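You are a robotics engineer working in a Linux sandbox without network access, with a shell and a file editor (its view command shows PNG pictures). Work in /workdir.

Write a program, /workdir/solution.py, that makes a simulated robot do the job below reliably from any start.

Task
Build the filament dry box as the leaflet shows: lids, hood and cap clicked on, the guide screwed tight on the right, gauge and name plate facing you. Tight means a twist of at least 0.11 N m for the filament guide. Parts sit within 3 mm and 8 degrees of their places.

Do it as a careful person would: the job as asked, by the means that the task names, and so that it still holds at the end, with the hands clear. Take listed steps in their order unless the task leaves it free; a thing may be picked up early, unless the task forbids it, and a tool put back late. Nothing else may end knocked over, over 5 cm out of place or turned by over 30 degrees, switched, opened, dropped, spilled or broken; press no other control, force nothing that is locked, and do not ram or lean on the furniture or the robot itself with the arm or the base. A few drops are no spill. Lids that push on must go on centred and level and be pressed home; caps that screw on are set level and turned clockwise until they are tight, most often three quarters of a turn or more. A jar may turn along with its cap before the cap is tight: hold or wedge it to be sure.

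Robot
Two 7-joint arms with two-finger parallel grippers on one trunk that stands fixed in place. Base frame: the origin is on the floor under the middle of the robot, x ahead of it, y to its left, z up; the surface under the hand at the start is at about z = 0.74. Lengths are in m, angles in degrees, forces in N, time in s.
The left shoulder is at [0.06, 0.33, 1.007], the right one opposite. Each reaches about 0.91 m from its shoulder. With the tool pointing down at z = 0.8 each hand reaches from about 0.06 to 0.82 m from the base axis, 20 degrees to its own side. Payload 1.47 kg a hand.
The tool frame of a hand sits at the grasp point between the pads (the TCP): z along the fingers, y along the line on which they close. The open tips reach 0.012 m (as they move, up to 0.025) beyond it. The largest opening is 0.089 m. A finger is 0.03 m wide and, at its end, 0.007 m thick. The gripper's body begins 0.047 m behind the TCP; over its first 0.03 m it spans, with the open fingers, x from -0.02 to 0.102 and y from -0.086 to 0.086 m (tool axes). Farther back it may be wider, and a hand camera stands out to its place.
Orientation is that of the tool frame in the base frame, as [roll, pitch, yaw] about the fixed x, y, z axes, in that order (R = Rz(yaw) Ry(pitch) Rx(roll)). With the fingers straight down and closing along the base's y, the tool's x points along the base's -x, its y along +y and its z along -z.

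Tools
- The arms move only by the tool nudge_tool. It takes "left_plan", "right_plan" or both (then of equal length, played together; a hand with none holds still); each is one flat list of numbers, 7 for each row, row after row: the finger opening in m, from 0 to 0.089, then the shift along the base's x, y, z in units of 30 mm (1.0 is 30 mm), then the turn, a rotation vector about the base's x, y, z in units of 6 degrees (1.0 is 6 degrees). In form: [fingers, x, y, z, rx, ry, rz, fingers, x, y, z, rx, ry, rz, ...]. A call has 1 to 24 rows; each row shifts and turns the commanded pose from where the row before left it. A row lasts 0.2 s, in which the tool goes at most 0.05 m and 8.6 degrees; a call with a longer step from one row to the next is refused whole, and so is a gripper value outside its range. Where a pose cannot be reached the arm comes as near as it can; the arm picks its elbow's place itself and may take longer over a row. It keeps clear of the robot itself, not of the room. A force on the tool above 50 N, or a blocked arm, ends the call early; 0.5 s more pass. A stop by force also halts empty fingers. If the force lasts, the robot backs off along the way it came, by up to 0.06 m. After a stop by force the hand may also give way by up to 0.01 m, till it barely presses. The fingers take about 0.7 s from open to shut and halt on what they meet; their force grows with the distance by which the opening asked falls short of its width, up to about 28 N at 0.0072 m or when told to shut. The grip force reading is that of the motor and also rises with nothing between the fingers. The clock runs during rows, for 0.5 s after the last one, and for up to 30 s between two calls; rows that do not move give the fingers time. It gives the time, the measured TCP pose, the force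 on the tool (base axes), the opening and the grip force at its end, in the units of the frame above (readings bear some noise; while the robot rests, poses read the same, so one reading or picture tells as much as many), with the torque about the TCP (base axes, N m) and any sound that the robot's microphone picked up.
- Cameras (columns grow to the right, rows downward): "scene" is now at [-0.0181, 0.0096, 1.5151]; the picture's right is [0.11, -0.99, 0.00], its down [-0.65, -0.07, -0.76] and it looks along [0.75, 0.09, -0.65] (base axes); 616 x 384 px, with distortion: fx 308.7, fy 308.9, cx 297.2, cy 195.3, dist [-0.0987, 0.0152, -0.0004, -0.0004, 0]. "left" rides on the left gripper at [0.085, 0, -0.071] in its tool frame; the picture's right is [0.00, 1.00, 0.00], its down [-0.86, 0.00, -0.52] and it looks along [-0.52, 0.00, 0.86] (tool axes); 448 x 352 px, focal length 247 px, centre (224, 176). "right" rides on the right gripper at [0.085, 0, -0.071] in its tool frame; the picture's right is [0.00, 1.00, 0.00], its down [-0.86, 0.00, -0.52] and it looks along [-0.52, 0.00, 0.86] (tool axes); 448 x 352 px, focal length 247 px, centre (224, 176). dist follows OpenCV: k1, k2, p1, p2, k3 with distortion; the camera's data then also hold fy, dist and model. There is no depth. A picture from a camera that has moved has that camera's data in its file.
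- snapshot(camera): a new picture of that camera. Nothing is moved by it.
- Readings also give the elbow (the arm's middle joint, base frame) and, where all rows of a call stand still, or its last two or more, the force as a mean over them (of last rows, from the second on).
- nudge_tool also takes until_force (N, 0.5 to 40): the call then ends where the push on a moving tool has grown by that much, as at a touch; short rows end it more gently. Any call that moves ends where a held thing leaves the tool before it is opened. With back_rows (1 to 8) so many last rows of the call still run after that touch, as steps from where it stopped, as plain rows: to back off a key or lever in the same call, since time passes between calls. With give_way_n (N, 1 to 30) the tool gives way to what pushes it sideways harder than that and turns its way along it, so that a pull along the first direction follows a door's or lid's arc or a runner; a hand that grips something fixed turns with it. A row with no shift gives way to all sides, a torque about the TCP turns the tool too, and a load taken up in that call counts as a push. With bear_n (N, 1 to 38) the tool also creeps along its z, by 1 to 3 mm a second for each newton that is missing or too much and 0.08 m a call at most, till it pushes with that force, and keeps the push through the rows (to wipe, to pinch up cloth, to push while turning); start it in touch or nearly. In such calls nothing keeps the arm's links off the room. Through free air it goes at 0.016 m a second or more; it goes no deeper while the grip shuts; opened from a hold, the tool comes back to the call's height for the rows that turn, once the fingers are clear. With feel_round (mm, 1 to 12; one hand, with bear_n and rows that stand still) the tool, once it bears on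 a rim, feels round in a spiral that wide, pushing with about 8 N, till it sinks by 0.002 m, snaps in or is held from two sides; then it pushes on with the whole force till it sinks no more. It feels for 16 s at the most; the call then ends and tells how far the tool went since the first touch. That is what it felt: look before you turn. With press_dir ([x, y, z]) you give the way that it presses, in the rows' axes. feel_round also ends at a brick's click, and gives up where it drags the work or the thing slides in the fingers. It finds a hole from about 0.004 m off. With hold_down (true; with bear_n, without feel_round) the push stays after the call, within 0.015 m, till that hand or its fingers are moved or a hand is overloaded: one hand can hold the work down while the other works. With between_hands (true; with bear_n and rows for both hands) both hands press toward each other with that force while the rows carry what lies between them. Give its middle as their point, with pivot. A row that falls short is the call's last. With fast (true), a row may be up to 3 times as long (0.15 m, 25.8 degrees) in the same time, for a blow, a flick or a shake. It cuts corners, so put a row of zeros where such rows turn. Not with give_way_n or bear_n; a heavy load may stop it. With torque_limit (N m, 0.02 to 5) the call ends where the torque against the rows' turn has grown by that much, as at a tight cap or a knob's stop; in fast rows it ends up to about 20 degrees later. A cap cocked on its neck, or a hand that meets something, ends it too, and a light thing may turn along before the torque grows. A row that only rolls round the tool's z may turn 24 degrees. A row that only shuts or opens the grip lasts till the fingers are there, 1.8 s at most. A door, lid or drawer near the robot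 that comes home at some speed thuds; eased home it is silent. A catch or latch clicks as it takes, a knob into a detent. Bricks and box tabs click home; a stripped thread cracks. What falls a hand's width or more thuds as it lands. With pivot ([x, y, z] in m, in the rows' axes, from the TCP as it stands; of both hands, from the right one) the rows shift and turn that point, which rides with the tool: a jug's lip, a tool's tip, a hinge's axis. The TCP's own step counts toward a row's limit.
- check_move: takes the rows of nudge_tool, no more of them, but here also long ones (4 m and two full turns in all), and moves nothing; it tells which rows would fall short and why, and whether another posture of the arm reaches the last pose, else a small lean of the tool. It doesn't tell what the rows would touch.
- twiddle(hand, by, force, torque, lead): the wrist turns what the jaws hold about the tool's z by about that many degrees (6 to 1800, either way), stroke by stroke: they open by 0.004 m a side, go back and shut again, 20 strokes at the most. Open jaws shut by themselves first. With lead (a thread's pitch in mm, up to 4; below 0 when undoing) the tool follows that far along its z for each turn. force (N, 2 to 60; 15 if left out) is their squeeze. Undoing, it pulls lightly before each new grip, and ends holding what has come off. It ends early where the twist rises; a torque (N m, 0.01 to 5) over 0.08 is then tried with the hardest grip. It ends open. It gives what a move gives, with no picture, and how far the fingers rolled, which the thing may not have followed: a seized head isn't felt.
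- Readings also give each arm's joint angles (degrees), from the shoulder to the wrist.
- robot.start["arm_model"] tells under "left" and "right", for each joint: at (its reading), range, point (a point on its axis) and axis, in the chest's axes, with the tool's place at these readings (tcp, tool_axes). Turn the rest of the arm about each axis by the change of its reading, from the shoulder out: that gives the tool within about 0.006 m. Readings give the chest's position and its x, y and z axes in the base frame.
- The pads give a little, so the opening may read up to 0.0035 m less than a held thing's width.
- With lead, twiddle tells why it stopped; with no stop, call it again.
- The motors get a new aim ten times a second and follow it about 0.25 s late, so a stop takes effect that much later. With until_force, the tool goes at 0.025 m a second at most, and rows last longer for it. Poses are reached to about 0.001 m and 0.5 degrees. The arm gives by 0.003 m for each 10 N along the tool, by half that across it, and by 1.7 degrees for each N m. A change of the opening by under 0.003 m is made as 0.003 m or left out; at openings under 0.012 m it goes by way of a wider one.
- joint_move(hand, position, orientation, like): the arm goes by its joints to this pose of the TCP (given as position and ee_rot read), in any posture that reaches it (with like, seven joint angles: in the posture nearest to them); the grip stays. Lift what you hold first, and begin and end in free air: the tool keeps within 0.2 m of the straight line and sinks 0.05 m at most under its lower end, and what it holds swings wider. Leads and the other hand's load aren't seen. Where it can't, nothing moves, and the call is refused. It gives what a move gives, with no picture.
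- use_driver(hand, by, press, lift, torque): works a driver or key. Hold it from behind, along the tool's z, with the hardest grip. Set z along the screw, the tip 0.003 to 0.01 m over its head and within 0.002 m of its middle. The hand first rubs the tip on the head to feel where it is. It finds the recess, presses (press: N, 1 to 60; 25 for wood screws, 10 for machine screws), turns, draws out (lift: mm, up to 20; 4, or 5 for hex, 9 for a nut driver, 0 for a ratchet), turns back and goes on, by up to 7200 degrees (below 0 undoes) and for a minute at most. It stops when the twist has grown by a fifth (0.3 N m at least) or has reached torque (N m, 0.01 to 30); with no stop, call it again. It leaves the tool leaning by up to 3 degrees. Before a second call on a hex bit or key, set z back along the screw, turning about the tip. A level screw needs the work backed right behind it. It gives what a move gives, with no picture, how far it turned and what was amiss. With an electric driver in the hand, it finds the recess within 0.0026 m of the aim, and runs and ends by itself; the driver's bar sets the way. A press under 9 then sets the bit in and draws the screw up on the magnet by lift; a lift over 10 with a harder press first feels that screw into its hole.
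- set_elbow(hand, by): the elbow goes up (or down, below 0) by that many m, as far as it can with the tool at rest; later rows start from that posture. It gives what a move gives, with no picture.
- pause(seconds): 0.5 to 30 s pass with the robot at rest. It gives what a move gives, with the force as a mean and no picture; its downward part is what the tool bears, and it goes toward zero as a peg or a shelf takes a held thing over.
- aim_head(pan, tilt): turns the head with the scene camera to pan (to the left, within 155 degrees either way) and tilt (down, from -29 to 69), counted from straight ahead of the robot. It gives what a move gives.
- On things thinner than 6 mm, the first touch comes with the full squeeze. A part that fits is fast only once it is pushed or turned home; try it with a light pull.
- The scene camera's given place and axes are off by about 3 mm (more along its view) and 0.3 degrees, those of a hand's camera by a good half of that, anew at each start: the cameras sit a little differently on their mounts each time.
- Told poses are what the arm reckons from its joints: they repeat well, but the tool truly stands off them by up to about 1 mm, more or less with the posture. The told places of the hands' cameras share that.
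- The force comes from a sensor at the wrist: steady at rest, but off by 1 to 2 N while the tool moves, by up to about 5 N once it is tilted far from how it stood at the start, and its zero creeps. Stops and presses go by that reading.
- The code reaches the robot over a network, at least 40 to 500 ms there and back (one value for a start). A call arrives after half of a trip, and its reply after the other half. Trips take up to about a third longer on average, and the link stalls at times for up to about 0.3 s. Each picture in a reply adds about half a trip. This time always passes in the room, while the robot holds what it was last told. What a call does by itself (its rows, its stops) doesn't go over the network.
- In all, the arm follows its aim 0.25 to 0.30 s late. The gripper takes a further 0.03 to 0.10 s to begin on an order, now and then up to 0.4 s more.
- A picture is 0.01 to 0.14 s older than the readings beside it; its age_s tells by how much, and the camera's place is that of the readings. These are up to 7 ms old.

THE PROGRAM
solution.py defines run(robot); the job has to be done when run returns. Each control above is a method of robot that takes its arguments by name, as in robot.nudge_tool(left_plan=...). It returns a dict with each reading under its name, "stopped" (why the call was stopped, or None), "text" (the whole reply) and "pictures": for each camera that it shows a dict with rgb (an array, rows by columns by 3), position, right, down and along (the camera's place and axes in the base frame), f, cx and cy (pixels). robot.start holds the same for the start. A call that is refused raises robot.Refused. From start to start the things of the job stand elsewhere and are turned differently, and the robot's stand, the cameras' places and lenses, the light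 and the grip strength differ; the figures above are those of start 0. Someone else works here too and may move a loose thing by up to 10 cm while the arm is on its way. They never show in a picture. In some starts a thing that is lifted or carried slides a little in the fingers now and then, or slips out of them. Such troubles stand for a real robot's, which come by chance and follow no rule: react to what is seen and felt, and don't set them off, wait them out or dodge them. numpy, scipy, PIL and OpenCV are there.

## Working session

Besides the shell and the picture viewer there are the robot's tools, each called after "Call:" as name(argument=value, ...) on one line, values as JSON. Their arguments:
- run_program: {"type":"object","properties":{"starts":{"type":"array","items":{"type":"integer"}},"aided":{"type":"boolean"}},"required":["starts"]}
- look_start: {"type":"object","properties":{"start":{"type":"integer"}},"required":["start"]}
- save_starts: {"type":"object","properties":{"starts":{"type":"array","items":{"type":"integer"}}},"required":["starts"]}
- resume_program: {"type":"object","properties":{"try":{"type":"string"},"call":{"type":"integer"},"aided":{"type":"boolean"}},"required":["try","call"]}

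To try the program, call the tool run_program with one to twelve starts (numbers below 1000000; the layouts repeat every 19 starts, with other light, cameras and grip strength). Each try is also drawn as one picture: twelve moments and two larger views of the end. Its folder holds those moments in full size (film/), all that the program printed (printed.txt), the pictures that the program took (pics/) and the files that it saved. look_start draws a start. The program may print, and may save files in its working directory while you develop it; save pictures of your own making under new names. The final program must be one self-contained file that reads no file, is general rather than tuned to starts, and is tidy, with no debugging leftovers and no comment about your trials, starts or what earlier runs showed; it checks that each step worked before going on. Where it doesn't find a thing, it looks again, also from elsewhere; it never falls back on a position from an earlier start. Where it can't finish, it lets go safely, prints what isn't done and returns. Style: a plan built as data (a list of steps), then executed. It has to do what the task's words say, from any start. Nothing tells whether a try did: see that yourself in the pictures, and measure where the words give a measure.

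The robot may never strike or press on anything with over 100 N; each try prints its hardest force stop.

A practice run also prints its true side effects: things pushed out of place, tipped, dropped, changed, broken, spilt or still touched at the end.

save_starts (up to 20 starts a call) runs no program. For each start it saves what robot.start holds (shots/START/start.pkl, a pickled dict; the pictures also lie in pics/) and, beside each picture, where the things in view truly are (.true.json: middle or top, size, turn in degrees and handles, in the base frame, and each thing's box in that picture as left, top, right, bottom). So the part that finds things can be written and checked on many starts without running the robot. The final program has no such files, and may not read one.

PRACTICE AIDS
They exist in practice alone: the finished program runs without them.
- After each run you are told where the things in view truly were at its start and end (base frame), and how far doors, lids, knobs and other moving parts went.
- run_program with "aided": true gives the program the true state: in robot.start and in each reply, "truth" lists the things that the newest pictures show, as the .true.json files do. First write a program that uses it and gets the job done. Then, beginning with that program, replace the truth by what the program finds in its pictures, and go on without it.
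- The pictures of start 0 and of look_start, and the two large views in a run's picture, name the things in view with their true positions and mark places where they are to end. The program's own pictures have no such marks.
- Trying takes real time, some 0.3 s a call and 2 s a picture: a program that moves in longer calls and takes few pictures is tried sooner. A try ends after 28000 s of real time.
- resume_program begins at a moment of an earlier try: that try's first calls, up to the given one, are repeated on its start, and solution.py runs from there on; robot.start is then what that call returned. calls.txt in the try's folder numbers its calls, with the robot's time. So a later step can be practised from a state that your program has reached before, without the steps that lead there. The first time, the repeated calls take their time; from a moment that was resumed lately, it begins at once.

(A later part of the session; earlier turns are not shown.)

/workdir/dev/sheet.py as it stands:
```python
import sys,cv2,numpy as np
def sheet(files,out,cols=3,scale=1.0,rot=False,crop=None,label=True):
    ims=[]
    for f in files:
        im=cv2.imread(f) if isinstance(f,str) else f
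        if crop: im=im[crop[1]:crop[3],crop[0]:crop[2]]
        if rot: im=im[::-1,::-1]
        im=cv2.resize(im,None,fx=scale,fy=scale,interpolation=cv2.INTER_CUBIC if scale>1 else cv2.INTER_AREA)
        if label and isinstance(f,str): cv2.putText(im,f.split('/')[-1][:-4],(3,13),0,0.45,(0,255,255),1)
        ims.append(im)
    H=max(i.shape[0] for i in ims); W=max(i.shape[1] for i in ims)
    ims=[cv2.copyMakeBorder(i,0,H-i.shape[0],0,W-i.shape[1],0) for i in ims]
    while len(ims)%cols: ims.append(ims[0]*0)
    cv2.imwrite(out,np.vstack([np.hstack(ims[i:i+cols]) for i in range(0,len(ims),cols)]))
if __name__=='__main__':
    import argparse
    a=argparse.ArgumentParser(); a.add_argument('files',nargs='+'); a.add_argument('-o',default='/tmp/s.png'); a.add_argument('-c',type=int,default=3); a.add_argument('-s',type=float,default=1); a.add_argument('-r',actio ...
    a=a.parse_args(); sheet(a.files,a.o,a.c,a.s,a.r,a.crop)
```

Call:
run_program(starts=[57,58,60,62,64,65,66,67,68,69,70,71], aided=true)

```text
start 57: the program ran to its end; ended at 1297 s after 689 calls; force stops 0; side effects: none; picture: runs/025_start57/film.png
truly, at the start (base frame, m): spool roller middle [0.478, 0.131, 0.763], turned -95.0 degrees; spool roller middle [0.473, 0.061, 0.763], turned -95.0 degrees; silica gel pot middle [0.621, 0.263, 0.76], turned 141.0 degrees; silica gel pot middle [0.621, 0.355, 0.76], turned 167.0 degrees; silica gel pot middle [0.776, -0.013, 0.76], turned 50.0 degrees; humidity gauge middle [0.479, -0.017, 0.756], turned 158.0 degrees; name plate middle [0.471, -0.158, 0.752], turned 4.0 degrees; sample spool middle [0.73, 0.197, 0.806], turned -74.0 degrees; gel pot lid middle [0.514, 0.253, 0.745], turned -49.0 degrees; gel pot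 lid middle [0.514, 0.312, 0.745], turned -88.0 degrees; gel pot lid middle [0.484, 0.386, 0.745], turned -168.0 degrees; clear hood middle [0.72, -0.271, 0.789], turned 43.0 degrees; filament guide middle [0.47, -0.269, 0.755], turned -162.0 degrees; dust cap middle [0.521, -0.264, 0.748], turned -90.0 degrees; roller holder middle [0.476, 0.097, 0.751], turned -95.0 degrees; dry box foot middle [0.65, 0.0, 0.756], turned -90.0 degrees
truly, at the end (base frame, m): spool roller middle [0.656, -0.037, 0.767], turned -92.0 degrees; silica gel pot middle [0.676, -0.08, 0.77], turned 109.0 degrees; silica gel pot middle [0.637, 0.074, 0.77], turned 135.0 degrees; humidity gauge middle [0.628, -0.077, 0.766], turned -92.0 degrees; name plate middle [0.591, -0.001, 0.762], turned -92.0 degrees; sample spool middle [0.656, -0.003, 0.827], turned -92.0 degrees; gel pot lid middle [0.681, 0.073, 0.79], turned -81.0 degrees; gel pot lid middle [0.676, -0.08, 0.79], turned -134.0 degrees; gel pot lid middle [0.637, 0.074, 0.79], turned 160.0 degrees; clear hood middle [0.657, -0.003, 0.836], turned -92.0 degrees; filament guide middle [0.655, -0.075, 0.917], turned -163.0 degrees; dust cap middle [0.655, -0.075, 0.932], turned -92.0 degrees
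LEFT 0

start 58: the program ran to its end; ended at 1167 s after 712 calls; force stops 0; side effects: none; picture: runs/025_start58/film.png
truly, at the start (base frame, m): spool roller middle [0.669, -0.003, 0.763], turned -87.0 degrees; spool roller middle [0.673, -0.073, 0.763], turned -87.0 degrees; silica gel pot middle [0.609, 0.086, 0.76], turned -112.0 degrees; silica gel pot middle [0.617, 0.255, 0.76], turned -105.0 degrees; silica gel pot middle [0.773, 0.286, 0.76], turned -153.0 degrees; humidity gauge middle [0.634, -0.16, 0.756], turned 59.0 degrees; name plate middle [0.746, -0.262, 0.752], turned 160.0 degrees; sample spool middle [0.768, 0.134, 0.806], turned -110.0 degrees; gel pot lid middle [0.596, 0.031, 0.745], turned 177.0 degrees; gel pot lid middle [0.69, 0.097, 0.745], turned -176.0 degrees; gel pot lid middle [0.62, 0.144, 0.745], turned 84.0 degrees; clear hood middle [0.857, -0.373, 0.826], turned -97.0 degrees; filament guide middle [0.666, -0.244, 0.755], turned 90.0 degrees; dust cap middle [0.647, -0.289, 0.748], turned -105.0 degrees; roller holder middle [0.671, -0.037, 0.751], turned -87.0 degrees; spool holder middle [0.768, 0.134, 0.753], turned -110.0 degrees
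truly, at the end (base frame, m): spool roller middle [0.811, -0.135, 0.767], turned -89.0 degrees; spool roller middle [0.81, -0.066, 0.767], turned -89.0 degrees; silica gel pot middle [0.832, -0.024, 0.77], turned -127.0 degrees; silica gel pot middle [0.788, -0.024, 0.77], turned -131.0 degrees; silica gel pot middle [0.834, -0.178, 0.77], turned 178.0 degrees; humidity gauge middle [0.786, -0.177, 0.766], turned -89.0 degrees; name plate middle [0.745, -0.102, 0.762], turned -89.0 degrees; sample spool middle [0.81, -0.101, 0.827], turned -89.0 degrees; gel pot lid middle [0.834, -0.178, 0.79], turned 161.0 degrees; gel pot lid middle [0.832, -0.024, 0.79], turned 170.0 degrees; gel pot lid middle [0.788, -0.024, 0.79], turned 70.0 degrees; clear hood middle [0.811, -0.101, 0.836], turned -89.0 degrees; filament guide middle [0.812, -0.173, 0.917], turned 91.0 degrees; dust cap middle [0.812, -0.173, 0.932], turned -74.0 degrees
LEFT 0

start 60: the program ran to its end; ended at 1540 s after 757 calls; force stops 0; side effects: none; picture: runs/025_start60/film.png
truly, at the start (base frame, m): spool roller middle [0.619, 0.083, 0.763], turned -96.0 degrees; spool roller middle [0.612, 0.013, 0.763], turned -96.0 degrees; silica gel pot middle [0.693, 0.389, 0.76], turned 37.0 degrees; silica gel pot middle [0.571, 0.263, 0.76], turned 90.0 degrees; silica gel pot middle [0.914, 0.306, 0.76], turned -177.0 degrees; humidity gauge middle [0.726, -0.101, 0.756], turned -1.0 degrees; name plate middle [0.549, -0.077, 0.752], turned -45.0 degrees; sample spool middle [0.741, 0.252, 0.806], turned -111.0 degrees; gel pot lid middle [0.6, 0.196, 0.745], turned 40.0 degrees; gel pot lid middle [0.655, 0.287, 0.745], turned 107.0 degrees; gel pot lid middle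 [0.601, 0.353, 0.745], turned -141.0 degrees; clear hood middle [0.762, -0.288, 0.789], turned -21.0 degrees; filament guide middle [0.603, -0.152, 0.755], turned -41.0 degrees; dust cap middle [0.559, -0.221, 0.748], turned 19.0 degrees; roller holder middle [0.615, 0.049, 0.751], turned -96.0 degrees
truly, at the end (base frame, m): spool roller middle [0.757, 0.081, 0.767], turned -86.0 degrees; spool roller middle [0.762, 0.012, 0.767], turned -86.0 degrees; silica gel pot middle [0.732, 0.122, 0.77], turned 21.0 degrees; silica gel pot middle [0.786, -0.029, 0.77], turned 63.0 degrees; humidity gauge middle [0.738, -0.03, 0.766], turned -86.0 degrees; name plate middle [0.693, 0.042, 0.762], turned -86.0 degrees; sample spool middle [0.76, 0.047, 0.827], turned -86.0 degrees; gel pot lid middle [0.776, 0.125, 0.79], turned 43.0 degrees; gel pot lid middle [0.786, -0.029, 0.79], turned 50.0 degrees; gel pot lid middle [0.732, 0.122, 0.79], turned -156.0 degrees; clear hood middle [0.759, 0.047, 0.836], turned -86.0 degrees; filament guide middle [0.763, -0.025, 0.917], turned -22.0 degrees; dust cap middle [0.763, -0.025, 0.932], turned 29.0 degrees
LEFT 0

start 62: the program ran to its end; ended at 1560 s after 716 calls; force stops 0; side effects: none; picture: runs/025_start62/film.png
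truly, at the start (base frame, m): spool roller middle [0.521, 0.168, 0.763], turned -108.0 degrees; spool roller middle [0.499, 0.101, 0.763], turned -108.0 degrees; silica gel pot middle [0.444, -0.058, 0.76], turned 143.0 degrees; silica gel pot middle [0.528, 0.411, 0.76], turned -72.0 degrees; silica gel pot middle [0.429, 0.324, 0.76], turned -158.0 degrees; humidity gauge middle [0.519, -0.044, 0.756], turned -174.0 degrees; name plate middle [0.581, -0.044, 0.752], turned 29.0 degrees; sample spool middle [0.798, 0.209, 0.806], turned -123.0 degrees; gel pot lid middle [0.58, 0.287, 0.745], turned -78.0 degrees; gel pot lid middle [0.493, 0.312, 0.745], turned 70.0 degrees; gel pot lid middle [0.496, 0.491, 0.745], turned -166.0 degrees; clear hood middle [0.638, -0.167, 0.789], turned -175.0 degrees; filament guide middle [0.47, -0.227, 0.755], turned -47.0 degrees; dust cap middle [0.707, -0.303, 0.748], turned -19.0 degrees; roller holder middle [0.51, 0.135, 0.751], turned -108.0 degrees; dry box foot middle [0.65, 0.1, 0.756], turned -90.0 degrees
truly, at the end (base frame, m): silica gel pot middle [0.678, 0.022, 0.77], turned 158.0 degrees; silica gel pot middle [0.637, 0.177, 0.77], turned -173.0 degrees; humidity gauge middle [0.63, 0.025, 0.766], turned -91.0 degrees; name plate middle [0.592, 0.101, 0.762], turned -92.0 degrees; sample spool middle [0.659, 0.099, 0.828], turned -91.0 degrees; gel pot lid middle [0.682, 0.176, 0.79], turned -42.0 degrees; gel pot lid middle [0.678, 0.022, 0.79], turned 40.0 degrees; gel pot lid middle [0.637, 0.177, 0.79], turned 163.0 degrees; clear hood middle [0.658, 0.1, 0.836], turned -91.0 degrees; filament guide middle [0.657, 0.028, 0.917], turned -48.0 degrees; dust cap middle [0.657, 0.028, 0.932], turned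 10.0 degrees
LEFT 0

start 64: the program ran to its end; ended at 1639 s after 781 calls; force stops 0; side effects: none; picture: runs/025_start64/film.png
truly, at the start (base frame, m): spool roller middle [0.483, 0.143, 0.763], turned -91.0 degrees; spool roller middle [0.482, 0.073, 0.763], turned -91.0 degrees; silica gel pot middle [0.776, 0.271, 0.76], turned -129.0 degrees; silica gel pot middle [0.509, 0.223, 0.76], turned 172.0 degrees; silica gel pot middle [0.441, 0.284, 0.76], turned -94.0 degrees; humidity gauge middle [0.554, 0.06, 0.756], turned -104.0 degrees; name plate middle [0.572, -0.11, 0.752], turned 125.0 degrees; sample spool middle [0.695, 0.346, 0.806], turned -109.0 degrees; gel pot lid middle [0.613, 0.31, 0.745], turned -98.0 degrees; gel pot lid middle [0.601, 0.377, 0.745], turned -140.0 degrees; gel pot lid middle [0.593, 0.493, 0.745], turned -4.0 degrees; clear hood middle [0.706, -0.145, 0.789], turned -94.0 degrees; filament guide middle [0.571, -0.046, 0.755], turned 104.0 degrees; dust cap middle [0.518, -0.127, 0.748], turned -39.0 degrees; roller holder middle [0.483, 0.109, 0.751], turned -91.0 degrees; dry box foot middle [0.65, 0.1, 0.756], turned -90.0 degrees
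truly, at the end (base frame, m): spool roller middle [0.657, 0.131, 0.767], turned -90.0 degrees; spool roller middle [0.483, 0.073, 0.763], turned -91.0 degrees; silica gel pot middle [0.678, 0.021, 0.77], turned 126.0 degrees; silica gel pot middle [0.635, 0.174, 0.77], turned -109.0 degrees; humidity gauge middle [0.63, 0.023, 0.766], turned -90.0 degrees; name plate middle [0.591, 0.098, 0.762], turned -89.0 degrees; sample spool middle [0.695, 0.346, 0.806], turned -109.0 degrees; gel pot lid middle [0.678, 0.174, 0.79], turned -137.0 degrees; gel pot lid middle [0.678, 0.021, 0.79], turned 158.0 degrees; gel pot lid middle [0.635, 0.174, 0.79], turned -34.0 degrees; clear hood middle [0.656, 0.098, 0.836], turned -90.0 degrees; filament guide middle [0.656, 0.026, 0.917], turned 103.0 degrees; dust cap middle [0.656, 0.026, 0.932], turned -23.0 degrees
LEFT 2

start 65: the program ran to its end; ended at 1269 s after 637 calls; force stops 0; side effects: none; picture: runs/025_start65/film.png
truly, at the start (base frame, m): spool roller middle [0.487, 0.139, 0.763], turned -83.0 degrees; spool roller middle [0.495, 0.07, 0.763], turned -83.0 degrees; silica gel pot middle [0.609, 0.344, 0.76], turned 105.0 degrees; silica gel pot middle [0.501, 0.409, 0.76], turned -175.0 degrees; humidity gauge middle [0.443, -0.008, 0.756], turned 153.0 degrees; name plate middle [0.471, -0.06, 0.752], turned 138.0 degrees; sample spool middle [0.685, 0.348, 0.806], turned -89.0 degrees; gel pot lid middle [0.5, 0.278, 0.745], turned -33.0 degrees; gel pot lid middle [0.556, 0.363, 0.745], turned -169.0 degrees; gel pot lid middle [0.6, 0.484, 0.745], turned 34.0 degrees; clear hood middle [0.71, -0.179, 0.789], turned 180.0 degrees; filament guide middle [0.493, -0.119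, 0.755], turned -67.0 degrees; dust cap middle [0.519, -0.206, 0.748], turned -107.0 degrees; spool holder middle [0.685, 0.348, 0.753], turned -89.0 degrees; roller holder middle [0.491, 0.105, 0.751], turned -83.0 degrees; dry box foot middle [0.65, 0.1, 0.756], turned -90.0 degrees
truly, at the end (base frame, m): spool roller middle [0.657, 0.132, 0.767], turned -88.0 degrees; spool roller middle [0.661, 0.063, 0.767], turned -88.0 degrees; silica gel pot middle [0.677, 0.175, 0.77], turned 109.0 degrees; silica gel pot middle [0.501, 0.409, 0.76], turned -175.0 degrees; silica gel pot middle [0.751, 0.39, 0.76], turned 121.0 degrees; humidity gauge middle [0.636, 0.021, 0.766], turned -88.0 degrees; name plate middle [0.593, 0.095, 0.762], turned -87.0 degrees; sample spool middle [0.66, 0.098, 0.827], turned -88.0 degrees; gel pot lid middle [0.677, 0.175, 0.79], turned -33.0 degrees; gel pot lid middle [0.556, 0.363, 0.745], turned -169.0 degrees; gel pot lid middle [0.6, 0.484, 0.745], turned 34.0 degrees; clear hood middle [0.659, 0.098, 0.837], turned -88.0 degrees; filament guide middle [0.662, 0.026, 0.918], turned -63.0 degrees; dust cap middle [0.662, 0.026, 0.933], turned -94.0 degrees
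LEFT 6

start 66: the program ran to its end; ended at 1264 s after 588 calls; force stops 0; side effects: none; picture: runs/025_start66/film.png
truly, at the start (base frame, m): spool roller middle [0.486, 0.006, 0.763], turned -87.0 degrees; spool roller middle [0.49, -0.064, 0.763], turned -87.0 degrees; silica gel pot middle [0.6, -0.127, 0.76], turned 174.0 degrees; silica gel pot middle [0.72, 0.279, 0.76], turned 96.0 degrees; silica gel pot middle [0.537, 0.157, 0.76], turned -5.0 degrees; humidity gauge middle [0.497, -0.126, 0.756], turned 38.0 degrees; name plate middle [0.558, -0.196, 0.752], turned -10.0 degrees; sample spool middle [0.657, 0.248, 0.806], turned -89.0 degrees; gel pot lid middle [0.471, 0.175, 0.745], turned -141.0 degrees; gel pot lid middle [0.547, 0.308, 0.745], turned 88.0 degrees; gel pot lid middle [0.598, 0.469, 0.745], turned -71.0 degrees; clear hood middle [0.73, -0.185, 0.789], turned 92.0 degrees; filament guide middle [0.559, -0.277, 0.755], turned -101.0 degrees; dust cap middle [0.66, -0.346, 0.748], turned -36.0 degrees; roller holder middle [0.488, -0.029, 0.751], turned -87.0 degrees; spool holder middle [0.657, 0.248, 0.753], turned -89.0 degrees
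truly, at the end (base frame, m): spool roller middle [0.674, 0.068, 0.767], turned -96.0 degrees; spool roller middle [0.667, 0.0, 0.767], turned -97.0 degrees; silica gel pot middle [0.683, -0.045, 0.77], turned 167.0 degrees; silica gel pot middle [0.75, 0.289, 0.76], turned 14.0 degrees; silica gel pot middle [0.701, 0.108, 0.77], turned 23.0 degrees; humidity gauge middle [0.497, -0.126, 0.756], turned 38.0 degrees; name plate middle [0.558, -0.196, 0.752], turned -10.0 degrees; sample spool middle [0.75, 0.285, 0.762], turned -5.0 degrees; gel pot lid middle [0.471, 0.175, 0.745], turned -142.0 degrees; gel pot lid middle [0.547, 0.308, 0.745], turned 88.0 degrees; gel pot lid middle [0.598, 0.469, 0.745], turned -71.0 degrees; clear hood middle [0.73, -0.185, 0.789], turned 92.0 degrees; filament guide middle [0.559, -0.277, 0.755], turned -101.0 degrees; dust cap middle [0.66, -0.346, 0.748], turned -36.0 degrees
LEFT 16

start 67: the program ran to its end; ended at 1750 s after 947 calls; force stops 0; side effects: none; picture: runs/025_start67/film.png
truly, at the start (base frame, m): spool roller middle [0.557, 0.01, 0.763], turned -84.0 degrees; spool roller middle [0.565, -0.06, 0.763], turned -84.0 degrees; silica gel pot middle [0.626, 0.396, 0.76], turned 157.0 degrees; silica gel pot middle [0.521, 0.2, 0.76], turned 170.0 degrees; silica gel pot middle [0.755, 0.176, 0.76], turned -165.0 degrees; humidity gauge middle [0.601, -0.175, 0.756], turned -96.0 degrees; name plate middle [0.523, -0.204, 0.752], turned -16.0 degrees; sample spool middle [0.839, 0.154, 0.806], turned -103.0 degrees; gel pot lid middle [0.53, 0.141, 0.745], turned -122.0 degrees; gel pot lid middle [0.722, 0.279, 0.745], turned -122.0 degrees; gel pot lid middle [0.56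, 0.353, 0.745], turned -86.0 degrees; clear hood middle [0.771, -0.324, 0.789], turned 140.0 degrees; filament guide middle [0.594, -0.282, 0.755], turned -1.0 degrees; dust cap middle [0.572, -0.391, 0.748], turned 100.0 degrees; roller holder middle [0.561, -0.024, 0.751], turned -84.0 degrees; dry box foot middle [0.7, 0.0, 0.756], turned -90.0 degrees
truly, at the end (base frame, m): spool roller middle [0.711, 0.031, 0.767], turned -90.0 degrees; spool roller middle [0.711, -0.038, 0.767], turned -90.0 degrees; silica gel pot middle [0.689, 0.074, 0.77], turned 127.0 degrees; silica gel pot middle [0.733, -0.081, 0.77], turned 140.0 degrees; silica gel pot middle [0.733, 0.074, 0.77], turned -166.0 degrees; humidity gauge middle [0.638, -0.074, 0.757], turned -95.0 degrees; name plate middle [0.644, -0.004, 0.762], turned -90.0 degrees; sample spool middle [0.711, -0.003, 0.827], turned -90.0 degrees; gel pot lid middle [0.733, -0.081, 0.79], turned -153.0 degrees; gel pot lid middle [0.733, 0.074, 0.79], turned -138.0 degrees; gel pot lid middle [0.689, 0.074, 0.79], turned -102.0 degrees; clear hood middle [0.711, -0.003, 0.836], turned -90.0 degrees; filament guide middle [0.711, -0.075, 0.917], turned -17.0 degrees; dust cap middle [0.711, -0.075, 0.932], turned 116.0 degrees
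LEFT 1

start 68: the program ran to its end; ended at 1731 s after 893 calls; force stops 0; side effects: none; picture: runs/025_start68/film.png
truly, at the start (base frame, m): spool roller middle [0.547, 0.027, 0.763], turned -100.0 degrees; spool roller middle [0.535, -0.042, 0.763], turned -100.0 degrees; silica gel pot middle [0.586, 0.25, 0.76], turned 18.0 degrees; silica gel pot middle [0.552, 0.193, 0.76], turned -69.0 degrees; silica gel pot middle [0.665, 0.259, 0.76], turned -65.0 degrees; humidity gauge middle [0.57, -0.182, 0.756], turned 30.0 degrees; name plate middle [0.528, -0.232, 0.752], turned 162.0 degrees; sample spool middle [0.77, 0.253, 0.806], turned -98.0 degrees; gel pot lid middle [0.636, 0.158, 0.745], turned -88.0 degrees; gel pot lid middle [0.505, 0.128, 0.745], turned -55.0 degrees; gel pot lid middle [0.532, 0.333, 0.745], turned 48.0 degrees; clear hood middle [0.765, -0.328, 0.789], turned 56.0 degrees; filament guide middle [0.551, -0.284, 0.755], turned 41.0 degrees; dust cap middle [0.504, -0.428, 0.748], turned 111.0 degrees; roller holder middle [0.541, -0.007, 0.751], turned -100.0 degrees
truly, at the end (base frame, m): spool roller middle [0.707, 0.031, 0.767], turned -92.0 degrees; spool roller middle [0.705, -0.036, 0.767], turned -92.0 degrees; silica gel pot middle [0.687, 0.075, 0.77], turned 16.0 degrees; silica gel pot middle [0.725, -0.081, 0.77], turned -99.0 degrees; silica gel pot middle [0.731, 0.073, 0.77], turned -82.0 degrees; humidity gauge middle [0.678, -0.077, 0.766], turned -92.0 degrees; name plate middle [0.64, 0.0, 0.762], turned -92.0 degrees; sample spool middle [0.792, 0.204, 0.78], turned -95.0 degrees; gel pot lid middle [0.731, 0.073, 0.79], turned -94.0 degrees; gel pot lid middle [0.725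, -0.081, 0.79], turned -88.0 degrees; gel pot lid middle [0.687, 0.075, 0.79], turned 17.0 degrees; clear hood middle [0.706, -0.003, 0.836], turned -92.0 degrees; filament guide middle [0.72, -0.094, 0.912], turned 41.0 degrees; dust cap middle [0.504, -0.428, 0.748], turned 111.0 degrees
LEFT 5

start 69: the program ran to its end; ended at 2137 s after 1052 calls; force stops 0; side effects: none; picture: runs/025_start69/film.png
truly, at the start (base frame, m): spool roller middle [0.53, -0.013, 0.763], turned -92.0 degrees; spool roller middle [0.527, -0.083, 0.763], turned -92.0 degrees; silica gel pot middle [0.808, 0.049, 0.76], turned -114.0 degrees; silica gel pot middle [0.796, 0.207, 0.76], turned 97.0 degrees; silica gel pot middle [0.599, 0.247, 0.76], turned 123.0 degrees; humidity gauge middle [0.513, -0.197, 0.756], turned 137.0 degrees; name plate middle [0.546, -0.149, 0.752], turned 166.0 degrees; sample spool middle [0.673, 0.138, 0.806], turned -128.0 degrees; gel pot lid middle [0.548, 0.112, 0.745], turned 148.0 degrees; gel pot lid middle [0.542, 0.223, 0.745], turned -86.0 degrees; gel pot lid middle [0.501, 0.301, 0.745], turned 160.0 degrees; clear hood middle [0.731, -0.271, 0.789], turned -2.0 degrees; filament guide middle [0.585, -0.381, 0.755], turned -44.0 degrees; dust cap middle [0.606, -0.441, 0.748], turned 34.0 degrees; roller holder middle [0.528, -0.047, 0.751], turned -92.0 degrees; spool holder middle [0.673, 0.138, 0.753], turned -128.0 degrees
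truly, at the end (base frame, m): spool roller middle [0.71, -0.016, 0.767], turned -90.0 degrees; spool roller middle [0.709, -0.085, 0.767], turned -90.0 degrees; silica gel pot middle [0.732, 0.026, 0.77], turned -116.0 degrees; silica gel pot middle [0.732, -0.128, 0.77], turned 97.0 degrees; silica gel pot middle [0.688, 0.026, 0.77], turned 109.0 degrees; humidity gauge middle [0.684, -0.125, 0.766], turned -90.0 degrees; name plate middle [0.644, -0.052, 0.762], turned -90.0 degrees; sample spool middle [0.709, -0.051, 0.827], turned -90.0 degrees; gel pot lid middle [0.732, 0.026, 0.79], turned 133.0 degrees; gel pot lid middle [0.732, -0.128, 0.79], turned -145.0 degrees; gel pot lid middle [0.688, 0.026, 0.79], turned 130.0 degrees; clear hood middle [0.71, -0.051, 0.836], turned -90.0 degrees; filament guide middle [0.518, -0.398, 0.753], turned -125.0 degrees; dust cap middle [0.606, -0.441, 0.748], turned 34.0 degrees
LEFT 4

start 70: the program ran to its end; ended at 1129 s after 671 calls; force stops 0; side effects: none; picture: runs/025_start70/film.png
truly, at the start (base frame, m): spool roller middle [0.557, 0.082, 0.763], turned -104.0 degrees; spool roller middle [0.539, 0.015, 0.763], turned -104.0 degrees; silica gel pot middle [0.626, 0.201, 0.76], turned 71.0 degrees; silica gel pot middle [0.505, 0.374, 0.76], turned 88.0 degrees; silica gel pot middle [0.715, 0.422, 0.76], turned -69.0 degrees; humidity gauge middle [0.626, -0.156, 0.756], turned -80.0 degrees; name plate middle [0.568, -0.123, 0.752], turned -171.0 degrees; sample spool middle [0.676, 0.311, 0.806], turned -97.0 degrees; gel pot lid middle [0.513, 0.195, 0.745], turned 102.0 degrees; gel pot lid middle [0.564, 0.177, 0.745], turned 1.0 degrees; gel pot lid middle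 [0.594, 0.397, 0.745], turned 100.0 degrees; clear hood middle [0.767, -0.233, 0.789], turned 0.0 degrees; filament guide middle [0.552, -0.187, 0.755], turned 117.0 degrees; dust cap middle [0.674, -0.372, 0.748], turned -69.0 degrees; spool holder middle [0.676, 0.311, 0.753], turned -97.0 degrees; roller holder middle [0.548, 0.049, 0.751], turned -104.0 degrees
truly, at the end (base frame, m): spool roller middle [0.71, 0.012, 0.767], turned -89.0 degrees; silica gel pot middle [0.686, 0.123, 0.77], turned 73.0 degrees; silica gel pot middle [0.732, -0.03, 0.77], turned -106.0 degrees; humidity gauge middle [0.685, -0.029, 0.766], turned -89.0 degrees; name plate middle [0.643, 0.045, 0.762], turned -89.0 degrees; sample spool middle [0.709, 0.047, 0.828], turned -89.0 degrees; gel pot lid middle [0.732, -0.03, 0.79], turned 88.0 degrees; gel pot lid middle [0.73, 0.124, 0.79], turned 1.0 degrees; gel pot lid middle [0.686, 0.123, 0.79], turned 86.0 degrees; clear hood middle [0.709, 0.047, 0.836], turned -89.0 degrees; filament guide middle [0.71, -0.025, 0.917], turned 117.0 degrees; dust cap middle [0.71, -0.025, 0.931], turned -17.0 degrees
LEFT 0

start 71: the program ran to its end; ended at 1559 s after 890 calls; force stops 0; side effects: none; picture: runs/025_start71/film.png
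truly, at the start (base frame, m): spool roller middle [0.546, 0.096, 0.763], turned -99.0 degrees; spool roller middle [0.536, 0.027, 0.763], turned -99.0 degrees; silica gel pot middle [0.706, 0.228, 0.76], turned 69.0 degrees; silica gel pot middle [0.559, 0.351, 0.76], turned -63.0 degrees; silica gel pot middle [0.864, 0.138, 0.76], turned 148.0 degrees; humidity gauge middle [0.478, -0.099, 0.756], turned -81.0 degrees; name plate middle [0.572, -0.041, 0.752], turned 138.0 degrees; sample spool middle [0.797, 0.243, 0.806], turned -103.0 degrees; gel pot lid middle [0.6, 0.245, 0.745], turned -81.0 degrees; gel pot lid middle [0.524, 0.229, 0.745], turned 103.0 degrees; gel pot lid middle [0.508, 0.406, 0.745], turned -175.0 degrees; clear hood middle [0.761, -0.227, 0.789], turned -27.0 degrees; filament guide middle [0.568, -0.231, 0.755], turned 25.0 degrees; dust cap middle [0.521, -0.282, 0.748], turned -77.0 degrees; roller holder middle [0.541, 0.062, 0.751], turned -99.0 degrees; dry box foot middle [0.7, 0.05, 0.756], turned -90.0 degrees
truly, at the end (base frame, m): spool roller middle [0.708, 0.083, 0.767], turned -90.0 degrees; spool roller middle [0.707, 0.015, 0.767], turned -91.0 degrees; silica gel pot middle [0.739, 0.176, 0.764], turned -149.0 degrees; silica gel pot middle [0.687, 0.126, 0.77], turned -95.0 degrees; silica gel pot middle [0.729, -0.028, 0.77], turned 105.0 degrees; humidity gauge middle [0.681, -0.026, 0.766], turned -91.0 degrees; name plate middle [0.642, 0.049, 0.762], turned -91.0 degrees; sample spool middle [0.822, 0.174, 0.78], turned -92.0 degrees; gel pot lid middle [0.739, 0.194, 0.756], turned 30.0 degrees; gel pot lid middle [0.729, -0.028, 0.79], turned 87.0 degrees; gel pot lid middle [0.687, 0.126, 0.79],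 turned 156.0 degrees; clear hood middle [0.708, 0.049, 0.836], turned -91.0 degrees; filament guide middle [0.707, -0.023, 0.917], turned 46.0 degrees; dust cap middle [0.707, -0.023, 0.932], turned -49.0 degrees
LEFT 1
```

```bash
cd /workdir; N=16 python3 dev/summ.py 025 | grep -v 'ERR.*found\|stopped in row' | cut -c1-150
```

```text
025_start57 L0 calls 689 t 1297 snaps 5 faces ['0.09', '0.0'] tw 14 17 17 21 17 46
     ERR #54 locate roller moved [-3.6 2.7 -3.5] [ 0. 0. -0.1] s0.55/0.88 L0.63 err [-0.9 0.8 -4. ] tilt 90 yaw 0.0
     SLID #62 held roller moved [0.6 0.4 3.7] [-0.1 1.6 0.6] s0.57/0.60 L0.58 err [-0.4 -0. -0.2] tilt 90 yaw 0.4
     #385 [place guide] the guide is not where it was
     ERR #630 locate guide moved [-0.5 0.1 -0.2] [0. 0. 0.] s0.46/0.99 L0.64 err [-1.1 2.3 4. ] tilt 0
025_start58 L1 calls 712 t 1167 snaps 5 faces ['0.0', '0.0'] tw 7 12 15 19 14 36
     #329 [place spool] the foot is not where it was
025_start60 L3 calls 757 t 1540 snaps 5 faces ['0.0', '0.0'] tw twists [35
     ERR #53 locate roller moved [ 0.5 -2.7 4.3] [ 0. 0. -1.] s0.67/0.99 L0.66 err [ 1.6 -1.9 3.8] tilt 90 yaw -0.0
     #315 [place spool] the foot is not where it was
     #363 [place spool] the foot is not where it was
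     SLID #450 held hood moved [-3.7 -0.1 2. ] [-0.1 1.1 -0.1] s0.73/0.61 L0.45 err [-0.9 0. 1.4] tilt 0 yaw 0.1
025_start62 L5 calls 716 t 1560 snaps 5 faces ['0.09', '0.0'] tw 13 17 18 11 23 46
025_start64 L7 calls 781 t 1638 snaps 5 faces ['0.0', '0.0', '0.14'] tw 14 15 19 16 17 31
     ERR #33 locate roller moved [-1.6 -1.1 -3.5] [0. 0. 0.2] s0.52/0.90 L0.59 err [-1.1 0.5 -4. ] tilt 90 yaw 0.4
     ERR #36 locate roller moved [-3. -0.2 0.2] [ 0. 0. -0.6] s0.50/0.86 L0.62 err [-4.1 0.3 -3.8] tilt 90 yaw -0.2
     ERR #51 locate roller moved [-1.6 -1.4 -4. ] [ 0. 0. -1.6] s0.55/0.92 L0.58 err [-1.9 -0.2 -4.5] tilt 90 yaw 0.0
     #51 [place roller] no way to bring the roller to its place
     ERR #84 locate roller moved [-1.2 -2.3 -3.8] [0. 0. 1.1] s0.59/0.87 L0.58 err [-1.6 -0.1 -4.3] tilt 90 yaw 0.1
     #84 [place roller] no way to bring the roller to its place
     #86 [place roller] SKIP roller 
     SLID #324 held name plate moved [-0.1 0.7 3.6] [-1. -0. 0.1] s0.83/0.52 L0.46 err [-0.1 1.3 3.3] tilt 1 yaw -0.2
     ERR #334 held name plate moved [-0.1 0.4 2.4] [-0.6 0.1 0. ] s0.87/0.53 L0.44 err [-0.5 1.3 5.9] tilt 1 yaw 0.4
     ERR #346 held name plate moved [0.2 0.2 0.2] [ 0.1 -0.3 -0.2] s0.87/0.53 L0.45 err [-0.4 1.4 6.7] tilt 2 yaw -0.2
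     ERR #358 held name plate moved [ 0.1 0. -0. ] [ 0.1 -0.1 -0.2] s0.86/0.53 L0.45 err [-0. 1.9 6.7] tilt 1 yaw -0.7
     ERR #370 held name plate moved [-0.2 -0.2 0.2] [-0.4 -0.1 0.2] s0.85/0.54 L0.46 err [-0.3 1.6 6.9] tilt 1 yaw -0.4
     ERR #383 held name plate moved [0.1 0.3 0.1] [ 0.2 0.1 -0.2] s0.86/0.54 L0.44 err [0.4 1.1 6.2] tilt 2 yaw 0.0
     #401 [place name] the name plate does not go into its place
025_start65 L8 calls 637 t 1269 snaps 3 faces ['0.08', '0.11'] tw 13 15 13 15 12 34
     SLID #40 held roller moved [ 0.7 -0.7 3.5] [ 0.1 0.4 -0.7] s0.51/0.59 L0.54 err [ 1.9 -0.2 0.7] tilt 90 yaw -0.4
     #87 [place pot] no way to bring the pot to its place
     #117 [place pot] no way to bring the pot to its place
     #117 [place pot] SKIP pot 
     #145 [place pot] no way to bring the pot to its place
     #173 [place pot] no way to bring the pot to its place
     #173 [place pot] SKIP pot 
     #533 [screw guide] heard pop
     ERR #618 locate hood moved [-0.4 -1.7 0.8] [0. 0. 0.1] s0.51/0.79 L0.27 err [ 0.5 -3.7 0.5] tilt 0 yaw 0.3
     LEFT [('place', 'pot'), ('place', 'pot'), ('place', 'lid'), 
025_start66 L9 calls 588 t 1264 snaps 0 faces [] tw 
     ERR #92 held pot moved [ 5.6 -3.4 4.5] [-2. -4.1 -0.1] s0.54/0.88 L0.49 err [ 3.3 -1.7 5. ] tilt 0
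     SLID #92 held pot moved [ 5.6 -3.4 4.5] [-2. -4.1 -0.1] s0.54/0.88 L0.49 err [ 3.3 -1.7 5. ] tilt 0
     ERR #95 held pot moved [-3. 1.5 4. ] [ 3.5 6.2 -0. ] s0.57/0.88 L0.46 err [ 2.4 -2. 8.1] tilt 4
     SLID #95 held pot moved [-3. 1.5 4. ] [ 3.5 6.2 -0. ] s0.57/0.88 L0.46 err [ 2.4 -2. 8.1] tilt 4
     SLID #97 held pot moved [-2.6 1. -8.3] [-1.1 -1.8 0.1] s0.79/0.85 L0.57 err [-1.5 -0.4 -0.3] tilt 3
     #111 [place pot] the hand met something on its way to the pot
     ERR #151 locate foot moved [ 6.2 -6.6 -1. ] [ 0. 0. -4.1] s0.31/0.55 L0.44 err [-3. 8.3 -1.3] tilt 0 yaw 1.0
     #208 [place pot] the pot does not go into its place
     #240 [place pot] no way to bring the pot to its place
     #240 [place pot] SKIP pot 
     ERR #278 locate foot moved [ 5.5 -1.7 -0.2] [0. 0. 1.9] s0.24/0.45 L0.43 err [-6.7 12.1 -0.5] tilt 0 yaw 8.0
025_start67 L10 calls 947 t 1750 snaps 5 faces ['0.09', '0.0', '0.0', '0.0'] tw [11 9 16 19 15 43
     SLID #60 held roller moved [ 0.8 -0.9 4.1] [ 0.2 1.7 -0.9] s0.52/0.60 L0.59 err [ 1.3 -1.5 0.3] tilt 90 yaw -0.6
     ERR #299 locate gauge moved [-7.7 -0.2 -0. ] [-0. 0. -1.7] s0.50/1.00 L0.65 err [ -2.9 -0.1 -10. ] tilt 90 yaw -0.6
     #299 [place gauge] no way to bring the gauge to its place
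     #301 [place gauge] SKIP gauge 
     ERR #343 held name plate moved [5.2 0.1 3. ] [-0.2 -3.4 -0.2] s0.83/0.82 L0.58 err [ 4.4 -0. 3.3] tilt 1 yaw -0.0
     SLID #343 held name plate moved [5.2 0.1 3. ] [-0.2 -3.4 -0.2] s0.83/0.82 L0.58 err [ 4.4 -0. 3.3] tilt 1 yaw -0.0
     ERR #345 held name plate moved [2.8 0.2 2.4] [-0.1 -1.9 -0.1] s0.75/0.81 L0.53 err [7.8 0.6 5.1] tilt 4 yaw 0.0
     ERR #355 held name plate moved [-1.3 0.3 -0.3] [ 0.1 2.1 -0. ] s0.73/0.81 L0.54 err [6.7 0.1 4.6] tilt 6 yaw -0.2
     ERR #365 held name plate moved [-0.3 0. 0. ] [0. 0.9 0.1] s0.86/0.80 L0.55 err [6.3 0.4 4.9] tilt 4 yaw -0.2
     ERR #375 held name plate moved [ 0.3 -0.1 0.4] [-0.1 0.2 -0.1] s0.85/0.80 L0.56 err [7. 0.7 5.6] tilt 3 yaw 0.2
     ERR #385 held name plate moved [ 0.3 0.3 -0.4] [ 0.1 -1.2 -0.1] s0.83/0.80 L0.56 err [6.4 0.9 5.1] tilt 3 yaw -0.1
     #405 [place name] the name plate does not go into its place
025_start68 L11 calls 893 t 1731 snaps 4 faces ['0.08', '0.14'] tw 
     ERR #106 held pot moved [2.3 0.2 5.4] [-0.2 0.7 -0. ] s0.42/0.88 L0.50 err [2.7 0.3 5.4] tilt 1
     SLID #106 held pot moved [2.3 0.2 5.4] [-0.2 0.7 -0. ] s0.42/0.88 L0.50 err [2.7 0.3 5.4] tilt 1
     ERR #118 held pot moved [1.6 0.5 0.4] [ 0.2 -0. 0. ] s0.52/0.88 L0.48 err [4.2 0.6 5.4] tilt 0
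     ERR #131 held pot moved [-0.3 -0.2 0.5] [-0.1 0.9 0. ] s0.53/0.88 L0.48 err [3.8 1.2 6.1] tilt 0
     ERR #143 held pot moved [-0.2 -0.3 -1. ] [-0.2 -0.1 0. ] s0.52/0.89 L0.49 err [4.4 0.8 5.1] tilt 1
     SLID #155 held pot moved [-2.7 -1.5 -4.6] [-0.1 0. 0.1] s0.76/0.89 L0.55 err [ 1. -0.5 1.1] tilt 0
     #263 [place lid] the lid is not where it was
     SLID #344 held gauge moved [ 1.2 -0. 0.7] [-0.1 -4.6 0.1] s0.39/0.75 L0.57 err [-1. 0.5 0.2] tilt 0 yaw 0.5
     SLID #346 held gauge moved [-0.4 -0.1 -1. ] [ 0.1 5.2 -0.1] s0.53/0.77 L0.58 err [ 0.3 -0.3 -0.4] tilt 4 yaw 0.0
     SLID #373 held name plate moved [ 2.6 -0.1 1.1] [-0.1 -4.1 0. ] s0.72/0.72 L0.63 err [ 1.7 -0. 0.9] tilt 1 yaw -0.0
     SLID #376 held name plate moved [-3. 0.1 -0.8] [ 0.2 5. -0.1] s0.72/0.74 L0.63 err [ 0.4 0.3 -0.4] tilt 4 yaw 0.6
     SLID #378 held name plate moved [ 1.9 -0.2 0.3] [-0.2 -3.3 0. ] s0.72/0.72 L0.65 err [1.5 0.1 0.2] tilt 2 yaw 0.0
     SLID #380 held name plate moved [-0.1 -0.3 2.4] [ 0.2 4.8 -0.1] s0.65/0.83 L0.66 err [2.6 0.1 2.1] tilt 2 yaw -0.0
     #415 [place spool] the foot is not where it was
     #465 [place spool] the foot is not where it was
025_start69 L12 calls 1052 t 2137 snaps 4 faces ['0.11', '0.16'] tw 
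     SLID #99 held pot moved [0.8 0.2 3.7] [-0.9 0.1 0. ] s0.75/0.94 L0.49 err [-0.9 1.6 -0.1] tilt 1
     SLID #177 held lid moved [ 2.2 -1.7 3.9] [-0.5 -3.1 -0.1] s0.60/0.90 L0.49 err [ 1.2 -1.9 3.5] tilt 1
     SLID #179 held lid moved [-2.4 -0.1 -3.8] [0.5 2.3 0.1] s0.76/0.87 L0.46 err [-1. -1.6 0.3] tilt 4
     SLID #254 held gauge moved [ 0.3 -1.4 -0.8] [ 3.8 -0.1 -0.2] s0.75/0.34 L0.53 err [ 0.4 -2.7 -1.3] tilt 1 yaw -0.2
     #313 [place spool] the foot is not where it was
     ERR #355 held spool moved [-0.2 4.5 -1.9] [-2. -0.6 0.3] s0.46/0.93 L0.55 err [ 0. 4. -1.4] tilt 90 yaw -0.4
     SLID #355 held spool moved [-0.2 4.5 -1.9] [-2. -0.6 0.3] s0.46/0.93 L0.55 err [ 0. 4. -1.4] tilt 90 yaw -0.4
     SLID #437 held guide moved [4.4 1.2 0.5] [ 0.9 -3.2 0. ] s0.41/0.84 L0.53 err [2.5 0.3 0.4] tilt 0
     SLID #440 held guide moved [-0.6 -0.1 0.5] [-1.3 4.7 -0. ] s0.37/0.85 L0.53 err [3.2 0.4 0.7] tilt 3
     ERR #442 held guide moved [ 0.1 -0.3 3.8] [ 1.3 -4.5 0. ] s0.37/0.82 L0.54 err [2. 0.2 4.7] tilt 1
     SLID #442 held guide moved [ 0.1 -0.3 3.8] [ 1.3 -4.5 0. ] s0.37/0.82 L0.54 err [2. 0.2 4.7] tilt 1
     ERR #444 held guide moved [2. 0.4 3. ] [ 0.4 -1.5 -0. ] s0.39/0.82 L0.50 err [5. 0.2 7.6] tilt 3
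     ERR #454 held guide moved [-1.1 -0.2 -0.3] [-0.5 1.8 -0. ] s0.37/0.81 L0.50 err [3.8 0.4 7.5] tilt 4
     ERR #464 held guide moved [ 0.1 -0.1 0.6] [-0.4 1.2 0. ] s0.39/0.83 L0.52 err [4.4 0.8 7.9] tilt 2
025_start70 L13 calls 671 t 1129 snaps 5 faces ['0.11', '0.14'] tw 0 7 21 22 21 44
     ERR #112 held pot moved [ 6.8 -4.2 2.8] [-4.6 -7.6 -0.1] s0.57/0.86 L0.50 err [ 2.9 -1.7 4.4] tilt 1
     SLID #112 held pot moved [ 6.8 -4.2 2.8] [-4.6 -7.6 -0.1] s0.57/0.86 L0.50 err [ 2.9 -1.7 4.4] tilt 1
     SLID #114 held pot moved [-8.1 3.9 -3. ] [5. 7.9 0.2] s0.79/0.85 L0.50 err [-1.8 -0.5 0.6] tilt 8
     ERR #255 locate gauge moved [-2.9 -1.6 -0.2] [0. 0. 0.] s0.77/1.00 L0.49 err [-4.2 -1.5 -0.2] tilt 0 yaw 179.8
025_start71 L14 calls 890 t 1559 snaps 5 faces ['0.0', '0.0'] tw 2 13 13 11 17 32
     SLID #95 held pot moved [ 1.5 -0.7 -2. ] [-0.7 -3.4 0. ] s0.64/0.91 L0.46 err [-2.2 -1.2 -1.4] tilt 1
     #115 [place pot] the pot is not where it was
     SLID #246 held lid moved [-0.3 -0.7 -1.2] [-1. -3.6 0. ] s0.64/0.84 L0.46 err [-2.7 -0.8 -1.4] tilt 2
     ERR #350 held spool moved [-8.1 -1.6 -2.2] [ 0. 1.5 -1.6] s0.20/0.76 L0.39 err [-7.2 7.4 6.5] tilt 68 yaw 8.3
     SLID #350 held spool moved [-8.1 -1.6 -2.2] [ 0. 1.5 -1.6] s0.20/0.76 L0.39 err [-7.2 7.4 6.5] tilt 68 yaw 8.3
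     ERR #352 held spool moved [-4.3 1.1 -5.7] [-0.7 -2.9 -0.2] s0.19/0.78 L0.44 err [-2.9 1.3 7.9] tilt 52 yaw 6.0
     SLID #352 held spool moved [-4.3 1.1 -5.7] [-0.7 -2.9 -0.2] s0.19/0.78 L0.44 err [-2.9 1.3 7.9] tilt 52 yaw 6.0
     ERR #354 held spool moved [ 1.3 -0.2 0.2] [-0. -0. -0.2] s0.19/0.78 L0.42 err [-1.9 1.1 7.6] tilt 49 yaw 5.3
     ERR #369 held spool moved [ 2.2 -0.6 -4.6] [2.3 9.7 0.1] s0.23/0.80 L0.45 err [-0.4 0.6 3.5] tilt 50 yaw 5.2
     SLID #369 held spool moved [ 2.2 -0.6 -4.6] [2.3 9.7 0.1] s0.23/0.80 L0.45 err [-0.4 0.6 3.5] tilt 50 yaw 5.2
     ERR #371 held spool moved [ 4.2 -1.4 -4.2] [ 0.1 0.7 -0.4] s0.22/0.84 L0.54 err [ 4. 0.9 -0.8] tilt 60 yaw 8.2
     SLID #371 held spool moved [ 4.2 -1.4 -4.2] [ 0.1 0.7 -0.4] s0.22/0.84 L0.54 err [ 4. 0.9 -0.8] tilt 60 yaw 8.2
     ERR #373 held spool moved [ 0.3 -0.3 -0.2] [-0. -0.1 0.1] s0.22/0.84 L0.53 err [ 3.4 0.4 -0.5] tilt 60 yaw 8.3
     ERR #383 held spool moved [ 0.3 -0.1 -0. ] [-0.1 -0.2 -0.2] s0.21/0.84 L0.54 err [ 4.3 -0.2 -0. ] tilt 61 yaw 8.1
     #392 [place spool] the spool does not go into its place
```

```bash
cd /workdir; python3 dev/sheet.py runs/025_start66/092_held_pot.jpg runs/025_start66/097_held_pot.jpg runs/025_start68/106_held_pot.jpg runs/025_start70/112_held_pot.jpg runs/025_start64/334_held_name.jpg runs/025_start67/343_held_name.jpg runs/025_start69/437_held_guid.jpg runs/025_start69/177_held_lid.jpg -o /tmp/s.png -c 4 -s 1; grep -c . runs/025_start66/log.txt; ls runs/02[45]*/*_held_*.pkl | wc -l
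```

```text
683
336
```

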